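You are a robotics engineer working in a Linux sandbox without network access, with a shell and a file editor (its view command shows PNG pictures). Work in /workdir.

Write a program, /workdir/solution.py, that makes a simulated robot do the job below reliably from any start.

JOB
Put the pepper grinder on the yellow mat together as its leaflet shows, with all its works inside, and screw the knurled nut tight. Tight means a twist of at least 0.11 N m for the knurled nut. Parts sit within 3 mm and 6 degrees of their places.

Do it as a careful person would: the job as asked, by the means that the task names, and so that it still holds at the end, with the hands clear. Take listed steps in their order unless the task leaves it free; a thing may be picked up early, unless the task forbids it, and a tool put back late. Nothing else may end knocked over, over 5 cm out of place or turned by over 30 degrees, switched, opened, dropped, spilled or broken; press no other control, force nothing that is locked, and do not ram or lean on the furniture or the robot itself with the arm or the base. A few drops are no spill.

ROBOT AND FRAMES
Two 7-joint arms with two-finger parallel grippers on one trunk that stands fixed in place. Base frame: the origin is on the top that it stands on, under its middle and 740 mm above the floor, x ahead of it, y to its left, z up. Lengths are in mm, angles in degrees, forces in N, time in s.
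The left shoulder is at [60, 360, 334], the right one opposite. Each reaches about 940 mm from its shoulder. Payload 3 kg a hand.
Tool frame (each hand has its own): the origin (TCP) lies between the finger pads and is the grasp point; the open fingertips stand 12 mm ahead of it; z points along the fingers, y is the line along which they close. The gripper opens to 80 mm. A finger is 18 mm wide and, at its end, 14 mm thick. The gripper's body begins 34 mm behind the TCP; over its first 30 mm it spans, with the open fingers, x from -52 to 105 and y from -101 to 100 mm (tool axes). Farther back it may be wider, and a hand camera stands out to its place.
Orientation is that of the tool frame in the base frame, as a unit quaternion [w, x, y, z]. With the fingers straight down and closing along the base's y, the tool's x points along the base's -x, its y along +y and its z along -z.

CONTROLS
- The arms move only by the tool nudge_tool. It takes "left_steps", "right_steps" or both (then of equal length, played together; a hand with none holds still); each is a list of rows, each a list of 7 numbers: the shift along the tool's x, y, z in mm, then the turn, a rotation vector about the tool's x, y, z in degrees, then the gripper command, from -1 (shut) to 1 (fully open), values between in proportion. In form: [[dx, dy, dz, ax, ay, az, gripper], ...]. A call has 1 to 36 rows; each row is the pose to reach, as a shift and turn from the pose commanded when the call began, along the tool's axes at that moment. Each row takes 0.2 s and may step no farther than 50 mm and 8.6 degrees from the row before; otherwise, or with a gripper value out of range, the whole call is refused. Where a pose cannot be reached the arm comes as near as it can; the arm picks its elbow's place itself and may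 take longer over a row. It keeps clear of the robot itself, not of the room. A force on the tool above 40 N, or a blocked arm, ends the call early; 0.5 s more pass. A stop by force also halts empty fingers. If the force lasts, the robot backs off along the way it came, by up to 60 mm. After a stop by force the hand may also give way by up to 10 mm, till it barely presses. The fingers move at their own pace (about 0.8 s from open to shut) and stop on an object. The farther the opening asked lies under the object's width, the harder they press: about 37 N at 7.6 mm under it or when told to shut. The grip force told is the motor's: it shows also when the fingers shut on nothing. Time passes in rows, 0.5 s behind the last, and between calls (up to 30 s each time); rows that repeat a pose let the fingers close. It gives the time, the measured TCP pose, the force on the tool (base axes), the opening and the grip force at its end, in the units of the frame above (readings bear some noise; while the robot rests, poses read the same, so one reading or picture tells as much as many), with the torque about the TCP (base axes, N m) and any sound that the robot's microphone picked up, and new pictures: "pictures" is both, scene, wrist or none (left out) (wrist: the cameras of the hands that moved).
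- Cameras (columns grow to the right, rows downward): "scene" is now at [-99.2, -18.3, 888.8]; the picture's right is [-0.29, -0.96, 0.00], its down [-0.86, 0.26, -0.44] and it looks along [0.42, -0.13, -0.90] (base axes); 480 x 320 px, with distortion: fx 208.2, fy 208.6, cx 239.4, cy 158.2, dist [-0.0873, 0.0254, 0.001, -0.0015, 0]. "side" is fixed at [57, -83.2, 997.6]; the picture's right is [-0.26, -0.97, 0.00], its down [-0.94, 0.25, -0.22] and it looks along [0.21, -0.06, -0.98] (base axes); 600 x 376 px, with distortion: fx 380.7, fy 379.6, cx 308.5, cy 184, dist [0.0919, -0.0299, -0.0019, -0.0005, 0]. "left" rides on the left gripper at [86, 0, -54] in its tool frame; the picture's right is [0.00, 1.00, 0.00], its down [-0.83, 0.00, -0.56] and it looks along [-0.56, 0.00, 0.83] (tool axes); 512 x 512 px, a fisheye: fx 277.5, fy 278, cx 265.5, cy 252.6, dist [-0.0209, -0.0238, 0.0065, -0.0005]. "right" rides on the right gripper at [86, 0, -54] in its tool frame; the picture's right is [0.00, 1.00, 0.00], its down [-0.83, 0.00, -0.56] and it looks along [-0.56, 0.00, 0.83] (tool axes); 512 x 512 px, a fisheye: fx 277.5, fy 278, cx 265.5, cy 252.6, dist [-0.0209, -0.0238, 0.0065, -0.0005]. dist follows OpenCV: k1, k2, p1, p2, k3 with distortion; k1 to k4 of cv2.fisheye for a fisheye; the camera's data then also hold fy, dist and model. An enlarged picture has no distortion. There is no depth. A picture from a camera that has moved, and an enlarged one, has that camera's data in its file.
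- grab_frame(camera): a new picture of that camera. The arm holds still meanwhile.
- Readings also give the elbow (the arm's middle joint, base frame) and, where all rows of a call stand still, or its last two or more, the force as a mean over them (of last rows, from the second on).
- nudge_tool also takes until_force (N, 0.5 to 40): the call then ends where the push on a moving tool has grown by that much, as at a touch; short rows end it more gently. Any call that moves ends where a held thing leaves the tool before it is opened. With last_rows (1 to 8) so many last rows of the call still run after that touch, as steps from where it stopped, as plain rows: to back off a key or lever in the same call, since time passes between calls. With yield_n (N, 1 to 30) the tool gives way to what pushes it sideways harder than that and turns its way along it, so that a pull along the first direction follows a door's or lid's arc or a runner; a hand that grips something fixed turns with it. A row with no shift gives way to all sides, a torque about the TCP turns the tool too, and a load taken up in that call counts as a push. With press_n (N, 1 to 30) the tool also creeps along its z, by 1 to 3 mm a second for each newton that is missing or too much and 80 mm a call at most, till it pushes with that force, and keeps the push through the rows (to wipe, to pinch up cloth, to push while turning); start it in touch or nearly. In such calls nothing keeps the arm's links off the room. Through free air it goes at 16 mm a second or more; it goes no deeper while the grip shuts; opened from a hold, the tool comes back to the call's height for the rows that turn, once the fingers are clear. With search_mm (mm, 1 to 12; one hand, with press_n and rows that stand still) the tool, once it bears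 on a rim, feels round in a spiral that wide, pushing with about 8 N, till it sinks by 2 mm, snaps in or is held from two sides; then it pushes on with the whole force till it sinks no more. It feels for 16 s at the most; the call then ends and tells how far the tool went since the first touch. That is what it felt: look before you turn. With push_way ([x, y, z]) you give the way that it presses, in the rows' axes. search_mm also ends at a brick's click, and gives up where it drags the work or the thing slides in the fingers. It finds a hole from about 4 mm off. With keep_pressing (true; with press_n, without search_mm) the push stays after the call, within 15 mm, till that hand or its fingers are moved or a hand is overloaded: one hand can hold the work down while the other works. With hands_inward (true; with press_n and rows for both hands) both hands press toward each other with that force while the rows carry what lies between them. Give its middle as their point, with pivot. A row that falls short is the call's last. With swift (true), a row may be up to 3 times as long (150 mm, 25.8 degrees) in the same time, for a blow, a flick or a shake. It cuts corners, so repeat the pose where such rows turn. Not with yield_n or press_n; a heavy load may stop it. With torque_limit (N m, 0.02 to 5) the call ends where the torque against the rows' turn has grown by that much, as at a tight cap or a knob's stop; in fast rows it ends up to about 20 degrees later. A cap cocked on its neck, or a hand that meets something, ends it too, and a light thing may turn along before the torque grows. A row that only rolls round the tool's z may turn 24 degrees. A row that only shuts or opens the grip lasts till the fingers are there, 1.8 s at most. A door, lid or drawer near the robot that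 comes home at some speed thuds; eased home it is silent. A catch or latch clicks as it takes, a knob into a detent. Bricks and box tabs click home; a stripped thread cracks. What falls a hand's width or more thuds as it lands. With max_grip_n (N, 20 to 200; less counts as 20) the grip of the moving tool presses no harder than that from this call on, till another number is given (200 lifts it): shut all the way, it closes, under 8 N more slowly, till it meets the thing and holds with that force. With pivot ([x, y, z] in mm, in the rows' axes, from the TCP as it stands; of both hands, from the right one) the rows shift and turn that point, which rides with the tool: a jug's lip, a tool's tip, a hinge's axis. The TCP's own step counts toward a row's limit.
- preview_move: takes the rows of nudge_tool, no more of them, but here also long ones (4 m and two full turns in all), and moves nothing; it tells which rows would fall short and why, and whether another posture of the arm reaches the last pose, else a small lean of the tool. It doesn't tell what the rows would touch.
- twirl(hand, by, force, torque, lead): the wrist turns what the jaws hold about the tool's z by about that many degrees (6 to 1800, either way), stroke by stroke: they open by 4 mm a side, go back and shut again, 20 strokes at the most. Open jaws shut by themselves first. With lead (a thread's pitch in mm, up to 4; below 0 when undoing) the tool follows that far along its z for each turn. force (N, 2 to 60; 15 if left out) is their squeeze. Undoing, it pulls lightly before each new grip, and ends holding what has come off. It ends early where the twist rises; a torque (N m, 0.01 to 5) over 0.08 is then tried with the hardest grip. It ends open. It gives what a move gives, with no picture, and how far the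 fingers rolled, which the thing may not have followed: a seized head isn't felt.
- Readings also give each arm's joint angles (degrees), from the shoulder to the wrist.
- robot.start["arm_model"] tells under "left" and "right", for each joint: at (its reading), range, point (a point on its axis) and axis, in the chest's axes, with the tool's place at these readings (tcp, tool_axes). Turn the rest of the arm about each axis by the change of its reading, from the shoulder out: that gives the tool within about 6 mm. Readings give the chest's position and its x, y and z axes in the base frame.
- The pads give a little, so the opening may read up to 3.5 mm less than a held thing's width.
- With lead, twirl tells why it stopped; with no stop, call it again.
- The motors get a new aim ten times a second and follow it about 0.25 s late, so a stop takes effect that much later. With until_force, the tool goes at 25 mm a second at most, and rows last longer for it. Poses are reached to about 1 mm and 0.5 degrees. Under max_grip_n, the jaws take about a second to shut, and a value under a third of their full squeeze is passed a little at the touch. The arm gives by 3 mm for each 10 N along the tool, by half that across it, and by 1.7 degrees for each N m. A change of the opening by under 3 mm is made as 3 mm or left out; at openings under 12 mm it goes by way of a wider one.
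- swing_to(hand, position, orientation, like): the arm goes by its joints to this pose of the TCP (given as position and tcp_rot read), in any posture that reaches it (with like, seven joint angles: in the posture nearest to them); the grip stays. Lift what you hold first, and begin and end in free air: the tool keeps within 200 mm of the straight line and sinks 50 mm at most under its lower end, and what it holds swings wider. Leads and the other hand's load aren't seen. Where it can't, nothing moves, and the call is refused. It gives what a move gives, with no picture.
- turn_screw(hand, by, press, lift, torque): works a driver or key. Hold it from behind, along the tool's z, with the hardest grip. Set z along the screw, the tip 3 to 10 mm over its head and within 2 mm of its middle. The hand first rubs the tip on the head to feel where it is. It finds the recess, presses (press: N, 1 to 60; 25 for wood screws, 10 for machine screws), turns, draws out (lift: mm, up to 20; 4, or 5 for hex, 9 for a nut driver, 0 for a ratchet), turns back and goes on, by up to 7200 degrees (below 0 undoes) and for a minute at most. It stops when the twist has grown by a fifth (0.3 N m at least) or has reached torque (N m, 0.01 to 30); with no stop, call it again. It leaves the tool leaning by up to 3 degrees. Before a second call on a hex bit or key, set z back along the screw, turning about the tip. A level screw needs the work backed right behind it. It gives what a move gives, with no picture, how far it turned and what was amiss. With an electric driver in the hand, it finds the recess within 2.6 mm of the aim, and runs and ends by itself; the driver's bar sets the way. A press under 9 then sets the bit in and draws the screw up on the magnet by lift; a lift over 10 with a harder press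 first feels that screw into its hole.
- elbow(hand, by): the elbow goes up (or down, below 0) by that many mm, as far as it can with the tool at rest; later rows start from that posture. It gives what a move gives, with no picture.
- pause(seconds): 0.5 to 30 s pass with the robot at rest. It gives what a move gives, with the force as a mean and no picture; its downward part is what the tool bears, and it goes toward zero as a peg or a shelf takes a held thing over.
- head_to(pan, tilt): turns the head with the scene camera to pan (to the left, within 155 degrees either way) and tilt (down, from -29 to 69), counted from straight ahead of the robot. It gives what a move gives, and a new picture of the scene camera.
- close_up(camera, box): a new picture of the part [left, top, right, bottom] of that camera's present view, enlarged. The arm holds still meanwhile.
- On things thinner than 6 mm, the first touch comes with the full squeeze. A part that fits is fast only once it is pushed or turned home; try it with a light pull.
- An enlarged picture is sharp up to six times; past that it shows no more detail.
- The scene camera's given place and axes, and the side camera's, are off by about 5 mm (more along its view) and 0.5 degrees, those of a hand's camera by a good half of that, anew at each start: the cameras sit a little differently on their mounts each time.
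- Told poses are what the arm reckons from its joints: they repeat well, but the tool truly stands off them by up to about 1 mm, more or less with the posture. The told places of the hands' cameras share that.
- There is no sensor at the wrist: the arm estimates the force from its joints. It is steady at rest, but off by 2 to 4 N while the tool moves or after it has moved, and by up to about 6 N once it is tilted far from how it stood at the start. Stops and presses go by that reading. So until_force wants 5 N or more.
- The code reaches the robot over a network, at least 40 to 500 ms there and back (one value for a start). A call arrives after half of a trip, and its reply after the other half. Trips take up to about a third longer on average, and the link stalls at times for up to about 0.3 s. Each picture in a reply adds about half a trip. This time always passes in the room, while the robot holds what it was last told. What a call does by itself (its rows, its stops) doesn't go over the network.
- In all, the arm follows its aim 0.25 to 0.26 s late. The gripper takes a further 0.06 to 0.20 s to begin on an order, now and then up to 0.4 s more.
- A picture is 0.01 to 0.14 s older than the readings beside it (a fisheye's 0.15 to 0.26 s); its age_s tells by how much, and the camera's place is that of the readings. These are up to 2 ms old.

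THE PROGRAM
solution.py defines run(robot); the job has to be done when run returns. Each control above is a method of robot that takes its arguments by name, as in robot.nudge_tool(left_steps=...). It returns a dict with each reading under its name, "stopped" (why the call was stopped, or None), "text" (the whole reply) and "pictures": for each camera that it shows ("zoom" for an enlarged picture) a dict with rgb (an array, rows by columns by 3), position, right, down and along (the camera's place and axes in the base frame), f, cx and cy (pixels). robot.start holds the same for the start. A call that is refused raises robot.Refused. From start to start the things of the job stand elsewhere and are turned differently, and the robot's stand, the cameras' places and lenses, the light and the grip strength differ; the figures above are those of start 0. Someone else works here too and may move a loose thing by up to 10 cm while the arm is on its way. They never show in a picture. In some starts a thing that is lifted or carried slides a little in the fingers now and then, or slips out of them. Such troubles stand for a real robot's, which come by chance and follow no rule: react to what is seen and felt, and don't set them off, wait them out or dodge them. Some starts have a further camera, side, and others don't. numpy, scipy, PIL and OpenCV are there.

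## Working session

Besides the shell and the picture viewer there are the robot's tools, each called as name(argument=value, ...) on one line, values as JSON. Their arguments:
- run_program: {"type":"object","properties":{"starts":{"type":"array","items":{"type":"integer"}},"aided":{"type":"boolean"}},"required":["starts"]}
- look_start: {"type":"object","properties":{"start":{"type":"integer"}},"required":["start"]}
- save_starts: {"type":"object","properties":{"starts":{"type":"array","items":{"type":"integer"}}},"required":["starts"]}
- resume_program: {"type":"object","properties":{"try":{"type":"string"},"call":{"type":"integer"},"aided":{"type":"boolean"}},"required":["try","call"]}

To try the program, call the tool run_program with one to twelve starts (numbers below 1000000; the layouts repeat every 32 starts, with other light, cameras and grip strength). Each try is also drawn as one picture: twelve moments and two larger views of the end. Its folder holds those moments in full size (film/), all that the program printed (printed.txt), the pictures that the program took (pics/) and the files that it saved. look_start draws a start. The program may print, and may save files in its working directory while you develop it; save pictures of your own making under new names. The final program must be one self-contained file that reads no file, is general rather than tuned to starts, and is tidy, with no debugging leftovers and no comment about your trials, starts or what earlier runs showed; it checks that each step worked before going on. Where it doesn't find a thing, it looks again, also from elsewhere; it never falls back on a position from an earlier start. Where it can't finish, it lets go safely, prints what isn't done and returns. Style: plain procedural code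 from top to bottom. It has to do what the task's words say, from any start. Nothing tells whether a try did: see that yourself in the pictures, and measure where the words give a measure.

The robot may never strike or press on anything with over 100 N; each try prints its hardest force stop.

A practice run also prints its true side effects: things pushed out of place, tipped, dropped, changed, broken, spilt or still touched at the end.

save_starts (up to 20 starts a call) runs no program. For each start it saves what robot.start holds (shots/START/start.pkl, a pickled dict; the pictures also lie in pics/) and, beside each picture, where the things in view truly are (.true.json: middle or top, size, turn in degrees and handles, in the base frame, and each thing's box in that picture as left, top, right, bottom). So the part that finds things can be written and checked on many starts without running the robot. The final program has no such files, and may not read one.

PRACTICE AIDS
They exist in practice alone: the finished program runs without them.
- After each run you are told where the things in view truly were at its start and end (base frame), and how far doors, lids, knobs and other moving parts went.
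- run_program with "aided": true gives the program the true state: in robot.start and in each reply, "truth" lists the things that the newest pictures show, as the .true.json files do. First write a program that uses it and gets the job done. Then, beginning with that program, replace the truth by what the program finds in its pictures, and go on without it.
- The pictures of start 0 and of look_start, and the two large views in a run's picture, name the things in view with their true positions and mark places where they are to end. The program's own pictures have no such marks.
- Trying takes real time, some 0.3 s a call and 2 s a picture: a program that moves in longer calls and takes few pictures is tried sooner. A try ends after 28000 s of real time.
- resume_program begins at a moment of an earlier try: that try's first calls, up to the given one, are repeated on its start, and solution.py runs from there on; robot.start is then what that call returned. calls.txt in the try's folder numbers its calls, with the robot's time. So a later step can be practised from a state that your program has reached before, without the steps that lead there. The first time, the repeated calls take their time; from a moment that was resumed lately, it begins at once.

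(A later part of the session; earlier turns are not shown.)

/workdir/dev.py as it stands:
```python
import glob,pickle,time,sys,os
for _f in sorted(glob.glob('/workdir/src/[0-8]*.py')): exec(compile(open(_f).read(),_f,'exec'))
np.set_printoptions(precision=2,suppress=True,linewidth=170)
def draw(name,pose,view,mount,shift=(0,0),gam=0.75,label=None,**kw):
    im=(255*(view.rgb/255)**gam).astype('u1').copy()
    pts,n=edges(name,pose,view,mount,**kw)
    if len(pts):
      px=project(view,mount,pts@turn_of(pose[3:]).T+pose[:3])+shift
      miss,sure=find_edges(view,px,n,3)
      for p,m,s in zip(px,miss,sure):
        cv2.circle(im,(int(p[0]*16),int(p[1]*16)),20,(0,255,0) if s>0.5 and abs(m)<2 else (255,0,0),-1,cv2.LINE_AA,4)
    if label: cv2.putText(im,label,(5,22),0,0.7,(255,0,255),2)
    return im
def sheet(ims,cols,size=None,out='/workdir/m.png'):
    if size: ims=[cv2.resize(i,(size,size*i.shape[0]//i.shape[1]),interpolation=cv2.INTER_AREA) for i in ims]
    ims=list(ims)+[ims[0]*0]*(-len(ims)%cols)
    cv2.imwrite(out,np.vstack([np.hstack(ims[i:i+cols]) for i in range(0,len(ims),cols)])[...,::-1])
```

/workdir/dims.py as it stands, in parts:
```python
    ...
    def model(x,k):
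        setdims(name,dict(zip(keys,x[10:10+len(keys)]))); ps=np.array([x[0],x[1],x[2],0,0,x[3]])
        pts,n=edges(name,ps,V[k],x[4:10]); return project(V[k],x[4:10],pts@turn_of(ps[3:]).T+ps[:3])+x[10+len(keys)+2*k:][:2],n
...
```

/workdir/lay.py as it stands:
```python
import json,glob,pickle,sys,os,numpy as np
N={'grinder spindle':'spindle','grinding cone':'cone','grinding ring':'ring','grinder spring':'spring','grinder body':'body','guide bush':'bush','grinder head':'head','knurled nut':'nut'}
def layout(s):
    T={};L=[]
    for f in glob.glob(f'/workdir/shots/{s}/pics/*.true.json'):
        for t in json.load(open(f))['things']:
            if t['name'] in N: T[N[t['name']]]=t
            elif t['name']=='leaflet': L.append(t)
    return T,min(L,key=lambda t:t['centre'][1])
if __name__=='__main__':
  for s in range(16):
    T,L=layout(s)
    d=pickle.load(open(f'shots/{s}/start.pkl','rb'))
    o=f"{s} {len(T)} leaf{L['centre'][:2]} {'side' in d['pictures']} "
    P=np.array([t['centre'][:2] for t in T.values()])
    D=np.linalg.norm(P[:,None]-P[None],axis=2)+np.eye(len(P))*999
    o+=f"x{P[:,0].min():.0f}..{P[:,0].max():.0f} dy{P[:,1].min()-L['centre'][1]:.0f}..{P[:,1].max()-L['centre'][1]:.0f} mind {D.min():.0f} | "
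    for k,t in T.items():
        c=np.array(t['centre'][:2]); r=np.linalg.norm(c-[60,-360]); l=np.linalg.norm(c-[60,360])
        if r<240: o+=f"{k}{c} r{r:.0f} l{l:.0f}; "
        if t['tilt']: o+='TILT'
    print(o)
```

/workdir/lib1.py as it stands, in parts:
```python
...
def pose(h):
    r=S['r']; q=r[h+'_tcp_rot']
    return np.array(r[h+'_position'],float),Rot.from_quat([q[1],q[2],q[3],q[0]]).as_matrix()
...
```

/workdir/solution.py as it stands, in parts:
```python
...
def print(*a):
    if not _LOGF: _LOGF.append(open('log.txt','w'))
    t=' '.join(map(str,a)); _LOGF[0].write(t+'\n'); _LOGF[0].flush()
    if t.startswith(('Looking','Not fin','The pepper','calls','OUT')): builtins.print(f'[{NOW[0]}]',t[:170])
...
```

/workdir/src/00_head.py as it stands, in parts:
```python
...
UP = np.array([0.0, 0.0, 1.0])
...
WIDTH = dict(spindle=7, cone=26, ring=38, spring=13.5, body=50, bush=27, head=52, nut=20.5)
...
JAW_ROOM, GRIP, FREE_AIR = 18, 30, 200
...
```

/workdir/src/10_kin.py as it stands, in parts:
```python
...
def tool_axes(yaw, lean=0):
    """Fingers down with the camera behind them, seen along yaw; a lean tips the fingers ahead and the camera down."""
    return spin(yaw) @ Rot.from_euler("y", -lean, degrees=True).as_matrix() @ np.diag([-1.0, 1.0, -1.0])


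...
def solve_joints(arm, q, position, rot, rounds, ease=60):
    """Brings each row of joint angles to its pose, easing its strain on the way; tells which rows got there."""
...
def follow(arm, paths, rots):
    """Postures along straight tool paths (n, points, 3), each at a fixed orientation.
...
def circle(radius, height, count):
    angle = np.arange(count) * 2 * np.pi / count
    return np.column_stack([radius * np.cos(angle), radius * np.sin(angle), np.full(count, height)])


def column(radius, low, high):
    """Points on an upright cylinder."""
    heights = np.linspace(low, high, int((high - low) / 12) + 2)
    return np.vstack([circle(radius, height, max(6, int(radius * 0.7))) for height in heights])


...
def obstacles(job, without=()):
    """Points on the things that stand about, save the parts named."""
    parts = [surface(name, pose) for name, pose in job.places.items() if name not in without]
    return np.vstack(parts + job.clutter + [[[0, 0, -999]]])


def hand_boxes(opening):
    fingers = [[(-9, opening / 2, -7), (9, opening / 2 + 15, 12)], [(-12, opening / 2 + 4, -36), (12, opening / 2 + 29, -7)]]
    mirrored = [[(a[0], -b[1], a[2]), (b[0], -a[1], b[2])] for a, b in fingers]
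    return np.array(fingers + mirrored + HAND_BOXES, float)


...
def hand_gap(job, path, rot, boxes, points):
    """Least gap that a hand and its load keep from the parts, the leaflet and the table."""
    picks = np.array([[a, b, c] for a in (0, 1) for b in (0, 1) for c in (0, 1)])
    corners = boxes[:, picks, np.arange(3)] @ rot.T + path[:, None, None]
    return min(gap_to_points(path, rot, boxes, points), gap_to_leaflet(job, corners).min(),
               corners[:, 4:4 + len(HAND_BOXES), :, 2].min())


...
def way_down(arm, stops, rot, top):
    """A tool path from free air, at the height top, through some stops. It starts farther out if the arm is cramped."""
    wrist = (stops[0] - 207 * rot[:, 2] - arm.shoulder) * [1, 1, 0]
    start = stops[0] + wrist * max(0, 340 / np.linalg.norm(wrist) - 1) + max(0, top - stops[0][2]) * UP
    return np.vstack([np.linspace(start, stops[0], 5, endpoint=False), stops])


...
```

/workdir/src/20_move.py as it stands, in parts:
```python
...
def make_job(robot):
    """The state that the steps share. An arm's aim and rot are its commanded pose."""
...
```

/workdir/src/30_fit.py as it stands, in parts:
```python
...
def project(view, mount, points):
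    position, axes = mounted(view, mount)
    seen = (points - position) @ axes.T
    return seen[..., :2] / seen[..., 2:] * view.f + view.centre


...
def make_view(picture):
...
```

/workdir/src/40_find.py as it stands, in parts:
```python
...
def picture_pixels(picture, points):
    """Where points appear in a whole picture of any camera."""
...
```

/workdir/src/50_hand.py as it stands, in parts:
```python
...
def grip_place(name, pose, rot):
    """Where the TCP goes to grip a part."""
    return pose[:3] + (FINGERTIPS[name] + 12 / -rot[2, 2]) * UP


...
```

```bash
cd /workdir; cat > off.py <<'EOF'
from dev import *
from lay import layout
def offline(s):
    st=pickle.load(open(f'/workdir/shots/{s}/start.pkl','rb'))
    job=make_job(SimpleNamespace(start=st)); T,L=layout(s)
    job.places={n:np.array([*t['centre'][:2],0.3,0,0,t['yaw']]) for n,t in T.items()}
    job.leaflet_x=512; y=L['centre'][1]
    job.mat=np.array([[202,y-214],[498,y-214],[498,y+214],[202,y+214]],'f4')
    return job,job.arms['right']
EOF
cat > t4.py <<'EOF'
from off import *
job,arm=offline(1)
print(arm.model['point'],arm.model['tcp'])
# reach map: r, z=15, lean toward the base (fingers pointing at base) by L, azimuth of lean
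for r in (110,125,140,160,180,200,230,260,300):
    row=[]
    for L in (0,12,25,40,46):
        best=[]
        for sign in (1,-1):
          P=[];R=[]
          for az in range(0,360,20):
            bearing=46
            p=np.array([60+r*np.cos(np.radians(bearing)),-360+r*np.sin(np.radians(bearing)),16]); P.append([p+40*UP,p]); R.append(tool_axes(bearing+az,sign*L))
          idx,t,st=follow(arm,np.array(P),np.array(R))
          best.append(f'{len(set(idx)):2d}/{st.min() if len(st) else 0:4.1f}')
        row.append(f'L{L}: +{best[0]} -{best[1]}')
    print(r,' | '.join(row))
EOF
python3 t4.py
```

```text
[[  60.  -360.     0. ]
 [  60.  -360.     0. ]
 [ -78.8 -282.3  273.1]
 [ -16.4 -316.6  314.6]
 [ 309.6 -497.3  190.8]
 [ 309.6 -497.3  190.8]
 [ 386.5 -540.    83.7]] [ 386.5 -539.8  -16.3]
110 L0: + 0/ 0.0 - 0/ 0.0 | L12: + 5/ 4.0 - 2/ 4.6 | L25: +10/ 3.3 - 5/ 3.6 | L40: + 5/ 3.4 - 4/ 3.7 | L46: + 4/ 3.2 - 3/ 3.7
125 L0: + 0/ 0.0 - 0/ 0.0 | L12: + 8/ 3.5 - 3/ 3.9 | L25: +10/ 3.0 - 5/ 3.1 | L40: + 5/ 3.3 - 4/ 3.3 | L46: + 4/ 1.5 - 3/ 1.5
140 L0: + 1/ 6.0 - 1/ 6.0 | L12: + 9/ 3.1 - 4/ 3.3 | L25: +11/ 2.8 - 6/ 2.9 | L40: + 5/ 3.2 - 4/ 3.2 | L46: + 9/ 0.9 - 7/ 0.9
160 L0: + 3/ 4.1 - 3/ 4.1 | L12: +11/ 2.8 - 7/ 2.9 | L25: + 9/ 2.8 - 6/ 2.8 | L40: + 7/ 1.1 - 6/ 1.1 | L46: +11/ 0.4 - 9/ 0.4
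180 L0: + 3/ 3.4 - 3/ 3.4 | L12: +15/ 2.5 -13/ 2.6 | L25: + 7/ 2.7 - 7/ 2.7 | L40: +12/ 0.5 - 9/ 0.5 | L46: +11/ 0.1 - 9/ 0.1
200 L0: + 4/ 3.0 - 4/ 3.0 | L12: +18/ 2.2 -13/ 2.2 | L25: + 9/ 2.3 - 4/ 2.3 | L40: +12/ 0.1 -10/ 0.1 | L46: +13/ 0.0 -11/ 0.0
230 L0: +10/ 2.7 -10/ 2.7 | L12: +18/ 2.2 -13/ 2.2 | L25: +17/ 0.8 -14/ 0.7 | L40: +14/ 0.0 -12/ 0.0 | L46: +14/ 0.0 -13/ 0.0
260 L0: +14/ 2.7 -14/ 2.7 | L12: +18/ 1.4 -16/ 1.4 | L25: +17/ 0.1 -17/ 0.1 | L40: +14/ 0.0 -13/ 0.0 | L46: +14/ 0.0 -13/ 0.0
300 L0: +18/ 1.4 -18/ 1.4 | L12: +18/ 0.3 -18/ 0.3 | L25: +18/ 0.0 -18/ 0.0 | L40: +17/ 0.0 -17/ 0.0 | L46: +17/ 0.0 -17/ 0.0
```

```bash
cd /workdir; cat > t5.py <<'EOF'
from off import *
for s,name in ((1,'cone'),(13,'cone'),(4,'nut'),(15,'cone')):
    job,arm=offline(s); pose=job.places[name]; print(s,name,pose[:2],np.linalg.norm(pose[:2]-arm.shoulder[:2]))
    base=column(72,0,300)+arm.shoulder*[1,1,0]; pts=obstacles(job,[name]); boxes=hand_boxes(WIDTH[name]+JAW_ROOM)
    for lean in (0,-12,12,-25,25,-40):
        ways=[]
        for yaw in range(0,360,15):
            rot=tool_axes(yaw,lean); place=grip_place(name,pose,rot)
            ways.append(SimpleNamespace(path=way_down(arm,np.linspace(place+70*UP,place,5),rot,FREE_AIR+place[2]),rot=rot,yaw=yaw))
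        g=[hand_gap(job,w.path,w.rot,boxes,pts)>3 for w in ways]; gb=[hand_gap(job,w.path,w.rot,boxes,base)>3 for w in ways]
        a=set(follow(arm,np.array([w.path[-2:] for w in ways]),np.array([w.rot for w in ways]))[0])
        b=set(follow(arm,np.array([w.path[5:] for w in ways]),np.array([w.rot for w in ways]))[0])
        c=set(follow(arm,np.array([w.path for w in ways]),np.array([w.rot for w in ways]))[0])
        f=lambda v:''.join('#' if x else '.' for x in v); m=lambda S:f([k in S for k in range(24)])
        print(f'{lean:4d} parts',f(g),'base',f(gb),'end',m(a),'low',m(b),'all',m(c))
EOF
python3 t5.py
```

```text
1 cone [ 160. -256.] 144.16042907816276
   0 parts ######################## base ......#.....#######..... end ##.........############# low ........................ all ........................
 -12 parts ######################## base ......#................. end ####.....#...........### low ####..................## all ........................
  12 parts ######################## base ............#######..... end .........##############. low .........#############.. all ........................
 -25 parts ######################## base .#....##................ end ###.....#..#.......##### low #.......#............### all ........................
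  25 parts ##############...####### base ............########.... end .......##############..# low ........####.......##... all ........................
 -40 parts ######################## base ########...............# end ..###....###........###. low ..........#.........##.. all ........................
13 cone [ 133. -478.] 138.59494547782037
   0 parts ######################## base ......######...........# end ....##...######..##..... low ........................ all ........................
 -12 parts ######################## base .......................# end ..#...........#######... low ...............######... all ........................
  12 parts ######################## base .....#######............ end ..##############........ low ...###########.......... all ........................
 -25 parts ######################## base .......................# end .#...........#######.... low .#............####...... all ........................
  25 parts ######################## base .....#######............ end ##############.......... low ..####......##.......... all ........................
 -40 parts ######################## base #...............######## end ..####.......###........ low ...#.........##......... all ........................
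4 nut [ 193. -312.] 141.34707111220948
   0 parts ######################## base ....#......######....... end .........##...######..## low ........................ all ........................
 -12 parts .########..############. base ....#................... end ###................##### low ###.................#### all ........................
  12 parts ###########..########..# base ..........#######....... end .......##############... low .......#############.... all ........................
 -25 parts .########..###########.. base ....##.................# end ##....#...........###### low ......#............####. all ........................
  25 parts ##########....#...###..# base ..........########...... end .....##############..... low ......#####......##..... all ........................
 -40 parts .#.....#...############. base ######................## end .#.....##.#.......###... low ........#.........##.... all ........................
15 cone [  84. -478.] 120.31283602342684
   0 parts ######################## base ........................ end ........................ low ........................ all ........................
 -12 parts ######################## base ........................ end .............######..... low ...............###...... all ........................
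  12 parts ######################## base ....######.............. end .#############.......... low ...#########............ all ........................
 -25 parts ######################## base ........................ end .............######....# low .............#####.....# all ........................
  25 parts #########..############# base ....#######............. end .############........... low .####....####........... all ........................
 -40 parts ######################## base ......................#. end ####.........##......... low ..#..................... all ........................
```

```bash
cd /workdir; cat > t6.py <<'EOF'
from off import *
job,arm=offline(1); name='cone'; pose=job.places[name]
for lean,yaw in ((12,225),(12,195),(25,195),(-40,285)):
    rot=tool_axes(yaw,lean); place=grip_place(name,pose,rot)
    path=way_down(arm,np.linspace(place+70*UP,place,5),rot,FREE_AIR+place[2])
    fine=np.vstack([np.linspace(path[0],path[5],10,endpoint=False),path[5:]])
    idx,t,st=follow(arm,np.array([path[5:]]),np.array([rot]))
    print(lean,yaw,path[0],len(idx),st)
    if len(idx):
      for k in np.argsort(st)[:1]:
        q=t[k,0][None]; print('  end',t[k,-1].round(),'top',q[0].round())
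        for p in fine[9::-1]:
            q,ok=solve_joints(arm,q,p[None],rot[None],20,20); print('   ',p.round(),ok,q[0].round())
EOF
python3 t6.py
```

```text
12 225 [ 266.36 -146.28  214.57] 2 [5.17 5.7 ]
  end [ 34.  23.  31. 167. 119.  -9.  80.] top [-13.  17.  70. 165. 145. -25.  46.]
    [ 171. -245.   98.] [ True] [-18.  18.  74. 163. 148. -28.  42.]
    [ 181. -234.  111.] [False] [-22.  18.  78. 160. 149. -31.  40.]
    [ 192. -223.  124.] [False] [-25.  18.  79. 157. 152. -31.  36.]
    [ 203. -212.  137.] [False] [-26.  18.  80. 154. 155. -31.  32.]
    [ 213. -201.  150.] [False] [-27.  17.  81. 151. 157. -31.  29.]
    [ 224. -190.  163.] [False] [-28.  17.  81. 147. 159. -31.  27.]
    [ 234. -179.  176.] [False] [-27.  17.  81. 144. 161. -31.  25.]
    [ 245. -168.  189.] [False] [-27.  16.  80. 140. 162. -31.  23.]
    [ 256. -157.  202.] [False] [-26.  17.  79. 136. 162. -31.  22.]
    [ 266. -146.  215.] [False] [-25.  17.  79. 132. 162. -31.  21.]
12 195 [ 282.26 -156.48  214.57] 2 [5.48 5.15]
  end [  30.   23.   -9.  164. -137.   -7.  -36.] top [  71.   10.  -42.  165. -154.  -22.  -11.]
    [ 172. -246.   98.] [ True] [  82.    9.  -51.  162. -155.  -26.   -8.]
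    [ 184. -236.  111.] [ True] [  92.   10.  -61.  160. -156.  -29.   -7.]
    [ 197. -226.  124.] [False] [ 100.   11.  -69.  157. -155.  -31.   -7.]
    [ 209. -216.  137.] [False] [ 106.   12.  -74.  154. -155.  -31.   -6.]
    [ 221. -206.  150.] [False] [ 108.   12.  -76.  151. -156.  -31.   -4.]
    [ 233. -196.  163.] [False] [ 109.   12.  -77.  148. -158.  -31.   -2.]
    [ 246. -186.  176.] [False] [ 108.   12.  -76.  144. -159.  -31.    0.]
    [ 258. -176.  189.] [False] [ 107.   12.  -75.  140. -161.  -31.    2.]
    [ 270. -166.  202.] [False] [ 106.   12.  -73.  137. -161.  -31.    4.]
    [ 282. -156.  215.] [False] [ 104.   12.  -71.  132. -162.  -31.    5.]
25 195 [ 255.91 -190.13  215.54] 0 []
-40 285 [ 360.16 -292.59  217.96] 0 []
```

```bash
cd /workdir; cat > t7.py <<'EOF'
from dev import *
ims=[]
for s in (13,1):
    S=pickle.load(open(f'runs/026_start{s}/survey.pkl','rb'))
    for v in S[:2]:
        im=v['fish']['rgb'].copy()
        for r,z in ((72,0),(72,70),(60,140),(60,220)):
            for p in picture_pixels(v['fish'],circle(r,z,60)+[60,-360,0]): cv2.circle(im,(int(p[0]),int(p[1])),1,(255,0,255),-1)
        ims.append(im)
sheet(ims,2,800)
EOF
python3 t7.py
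```

```text
(no output)
```

View /workdir/m.png

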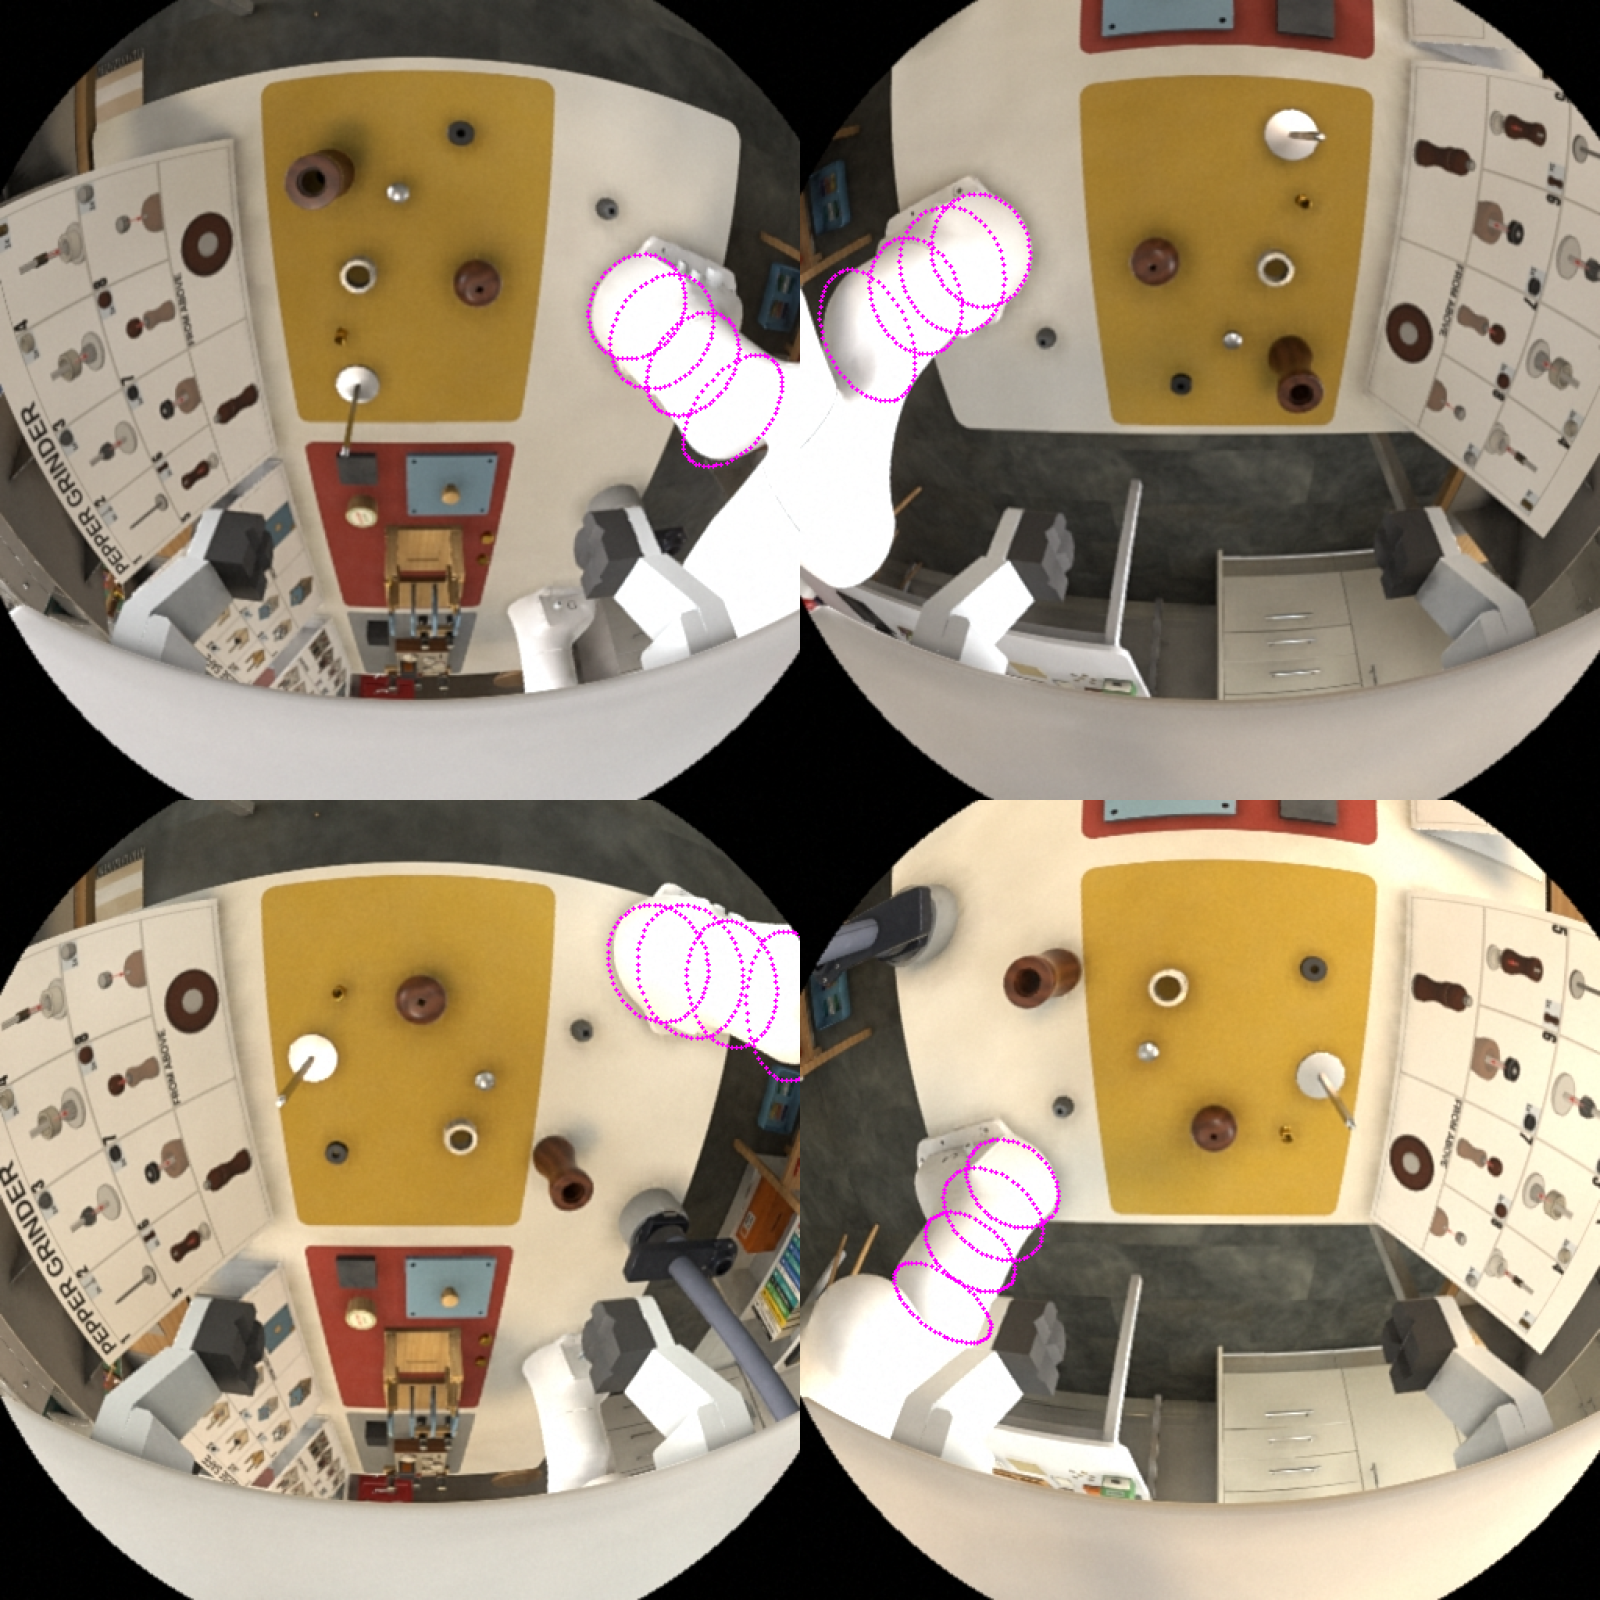

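```bash
cd /workdir; cat > t8.py <<'EOF'
from dev import *
ims=[]
for run,n in (('026_start0','nut'),('026_start7','spring'),('026_start10','body'),('024_start2','ring'),('026_start6','nut'),('026_start6','spring'),('026_start6','ring'),('026_start6','cone')):
    S=pickle.load(open(f'runs/{run}/survey.pkl','rb'))
    for v in (S[-2:] if run!='026_start6' else S[:2]):
        c=np.array(v['truth'][n]['centre'],float); best=None
        for t in v['tiles']:
            w=make_view(t); p=project(w,v['mount'],c); m=min(p.min(),(512-p).min())
            if best is None or m>best[0]: best=(m,w,p)
        m,w,p=best; h=100 if n=='body' else 50
        im=cv2.getRectSubPix(w.rgb.astype('u1'),(2*h,2*h),tuple(p)); ims.append(cv2.resize(im,(400,400),interpolation=cv2.INTER_CUBIC))
    print(n,v['truth'][n],w.f,w.rgb.shape)
sheet(ims,4)
EOF
python3 t8.py
```

```text
nut {'name': 'knurled nut', 'centre': [400.0, -352.0, 9.0], 'size': [21.0, 21.0, 17.0], 'yaw': -68.0, 'tilt': 175, 'foot_top_z': [-1.0, 19.0]} 800.1 (512, 512, 3)
spring {'name': 'grinder spring', 'centre': [334.0, -154.0, 7.0], 'size': [14.0, 14.0, 20.0], 'yaw': -133.0, 'tilt': 90, 'foot_top_z': [-2.0, 16.0]} 405.5 (512, 512, 3)
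body {'name': 'grinder body', 'centre': [469.0, -177.0, 26.0], 'size': [54.0, 54.0, 86.0], 'yaw': -80.0, 'tilt': 92, 'foot_top_z': [-12.0, 64.0]} 789.9 (512, 512, 3)
ring {'name': 'grinding ring', 'centre': [404.0, -457.0, 19.0], 'size': [38.0, 38.0, 18.0], 'yaw': 121.0, 'tilt': 90, 'foot_top_z': [-7.0, 46.0]} 794.6 (512, 512, 3)
nut {'name': 'knurled nut', 'centre': [213.0, -264.0, 9.0], 'size': [21.0, 21.0, 17.0], 'yaw': -80.0, 'tilt': 0, 'foot_top_z': [0.0, 17.0]} 764.3 (512, 512, 3)
spring {'name': 'grinder spring', 'centre': [266.0, -253.0, 10.0], 'size': [14.0, 14.0, 20.0], 'yaw': -96.0, 'tilt': 0, 'foot_top_z': [0.0, 20.0]} 764.3 (512, 512, 3)
ring {'name': 'grinding ring', 'centre': [457.0, -378.0, 9.0], 'size': [38.0, 38.0, 18.0], 'yaw': 72.0, 'tilt': 0, 'foot_top_z': [0.0, 19.0]} 803.7 (512, 512, 3)
cone {'name': 'grinding cone', 'centre': [252.0, -357.0, 9.0], 'size': [26.0, 26.0, 17.0], 'yaw': -52.0, 'tilt': 0, 'foot_top_z': [0.0, 17.0]} 764.3 (512, 512, 3)
```

View /workdir/m.png

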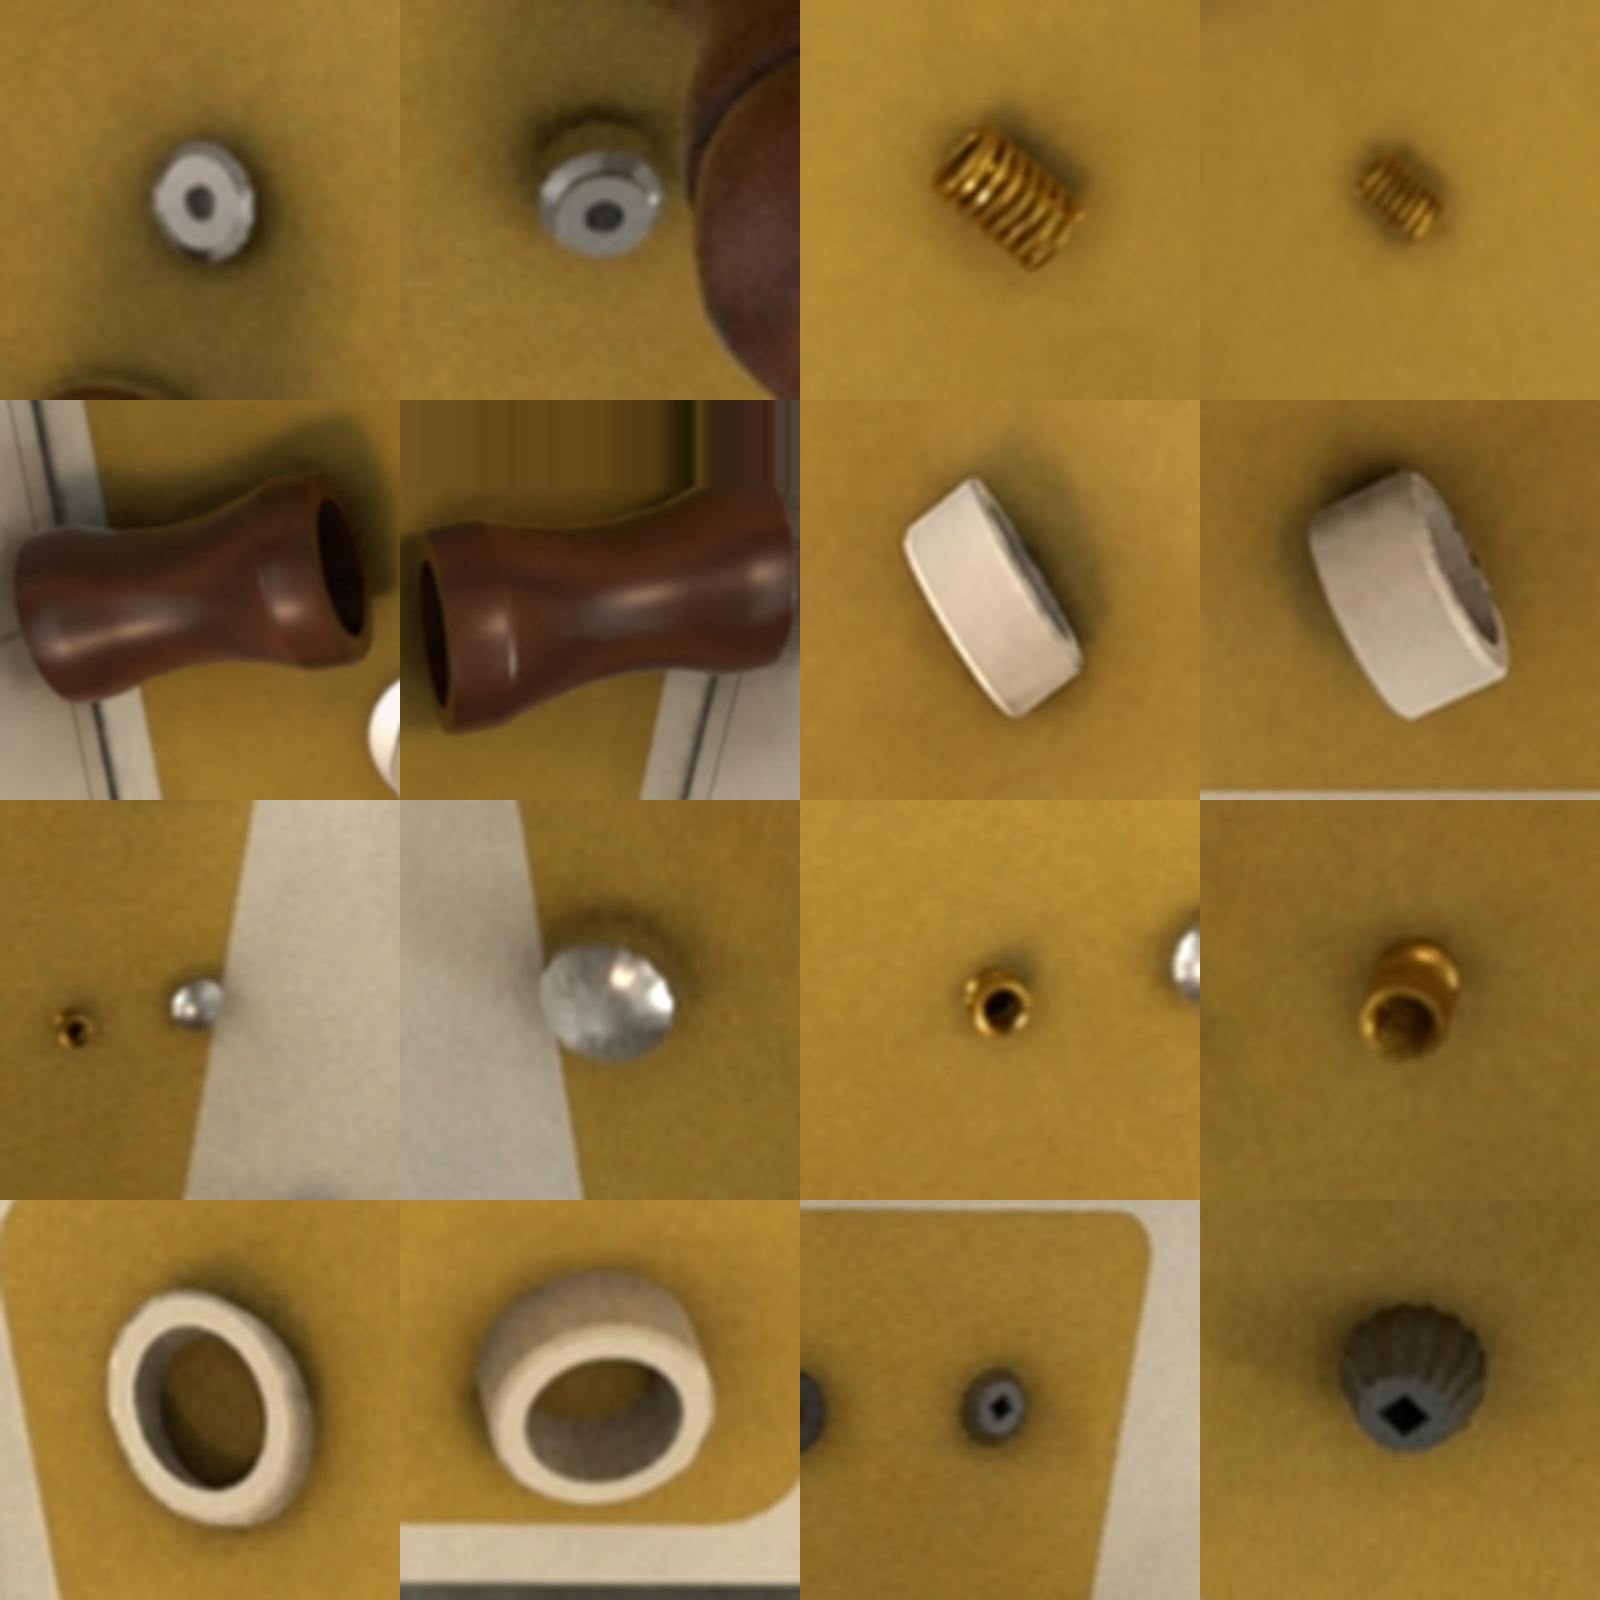

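```bash
cd /workdir; cat > t9.py <<'EOF'
from dev import *
def sal(pic,ground):
    plan=cv2.remap(pic['rgb'],picture_pixels(pic,ground).astype('f4'),None,cv2.INTER_LINEAR)
    g=cv2.GaussianBlur(np.log(plan.astype('f4')+25),(0,0),0.9)
    gx,gy=cv2.Sobel(g,5,1,0)/8,cv2.Sobel(g,5,0,1)/8
    n=np.sqrt((gx**2+gy**2).sum(2,keepdims=True)); w=1/np.maximum(n,0.05)*0.05
    gx*=w;gy*=w
    a,b,c=(cv2.GaussianBlur(x.sum(2),(0,0),5) for x in (gx*gx,gy*gy,gx*gy))
    return np.sqrt(np.maximum((a+b)/2-np.sqrt((a-b)**2/4+c*c),0))/0.05,plan
ims=[]
for run in sorted(glob.glob('runs/02[46]_*')):
    S=pickle.load(open(run+'/survey.pkl','rb'))[-2:]
    y0=S[0]['mat'][:,1].mean()
    ground=np.stack(np.meshgrid(np.arange(0,560,2.0),np.arange(y0-280,y0+340,2.0),[9.0]),-1)[:,:,0]
    (a,pa),(b,pb)=sal(S[0]['fish'],ground),sal(S[1]['fish'],ground)
    s=np.sqrt(a*b); s=np.minimum(s,1.5*np.minimum(a,b))
    o=run+' '
    for n,t in S[1]['truth'].items():
        d=np.linalg.norm(ground[...,:2]-t['centre'][:2],axis=2); o+=f"{n} {s[d<25].max():.2f} "
    print(o,'median %.3f'%np.median(s))
    ims.append(np.hstack([(pa//2+pb//2),np.repeat(np.clip(s*600,0,255).astype('u1')[...,None],3,2)]))
sheet(ims[:12],3)
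EOF
python3 t9.py
```

```text
runs/024_start2 spindle 0.62 cone 0.62 ring 0.61 spring 0.54 body 0.60 bush 0.64 head 0.62 nut 0.59  median 0.183
runs/024_start8 spindle 0.53 cone 0.65 ring 0.63 spring 0.59 body 0.58 bush 0.66 head 0.66 nut 0.57  median 0.129
runs/026_start0 spindle 0.61 cone 0.61 ring 0.61 spring 0.61 body 0.61 bush 0.61 head 0.61 nut 0.66  median 0.193
runs/026_start1 spindle 0.54 cone 0.53 ring 0.60 spring 0.45 body 0.58 bush 0.57 head 0.65 nut 0.53  median 0.128
runs/026_start10 spindle 0.64 cone 0.64 ring 0.64 spring 0.64 body 0.62 bush 0.62 head 0.67 nut 0.58  median 0.124
runs/026_start11 spindle 0.57 cone 0.57 ring 0.57 spring 0.57 body 0.57 bush 0.57 head 0.57 nut 0.58  median 0.145
runs/026_start12 spindle 0.55 cone 0.64 ring 0.64 spring 0.56 body 0.64 bush 0.64 head 0.66 nut 0.62  median 0.168
runs/026_start13 spindle 0.57 cone 0.61 ring 0.65 spring 0.51 body 0.60 bush 0.66 head 0.67 nut 0.57  median 0.121
runs/026_start3 spindle 0.59 cone 0.59 ring 0.59 spring 0.59 body 0.59 bush 0.59 head 0.64 nut 0.58  median 0.109
runs/026_start4 spindle 0.60 cone 0.60 ring 0.60 spring 0.60 body 0.60 bush 0.60 head 0.63 nut 0.61  median 0.115
runs/026_start5 spindle 0.62 cone 0.62 ring 0.62 spring 0.62 body 0.62 bush 0.62 head 0.66 nut 0.61  median 0.132
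runs/026_start6 spindle 0.62 cone 0.62 ring 0.62 spring 0.62 body 0.62 bush 0.62 head 0.62 nut 0.59  median 0.187
runs/026_start7 spindle 0.65 cone 0.65 ring 0.65 spring 0.54 body 0.64 bush 0.63 head 0.65 nut 0.55  median 0.129
runs/026_start9 spindle 0.60 cone 0.64 ring 0.65 spring 0.56 body 0.61 bush 0.67 head 0.64 nut 0.61  median 0.135
```

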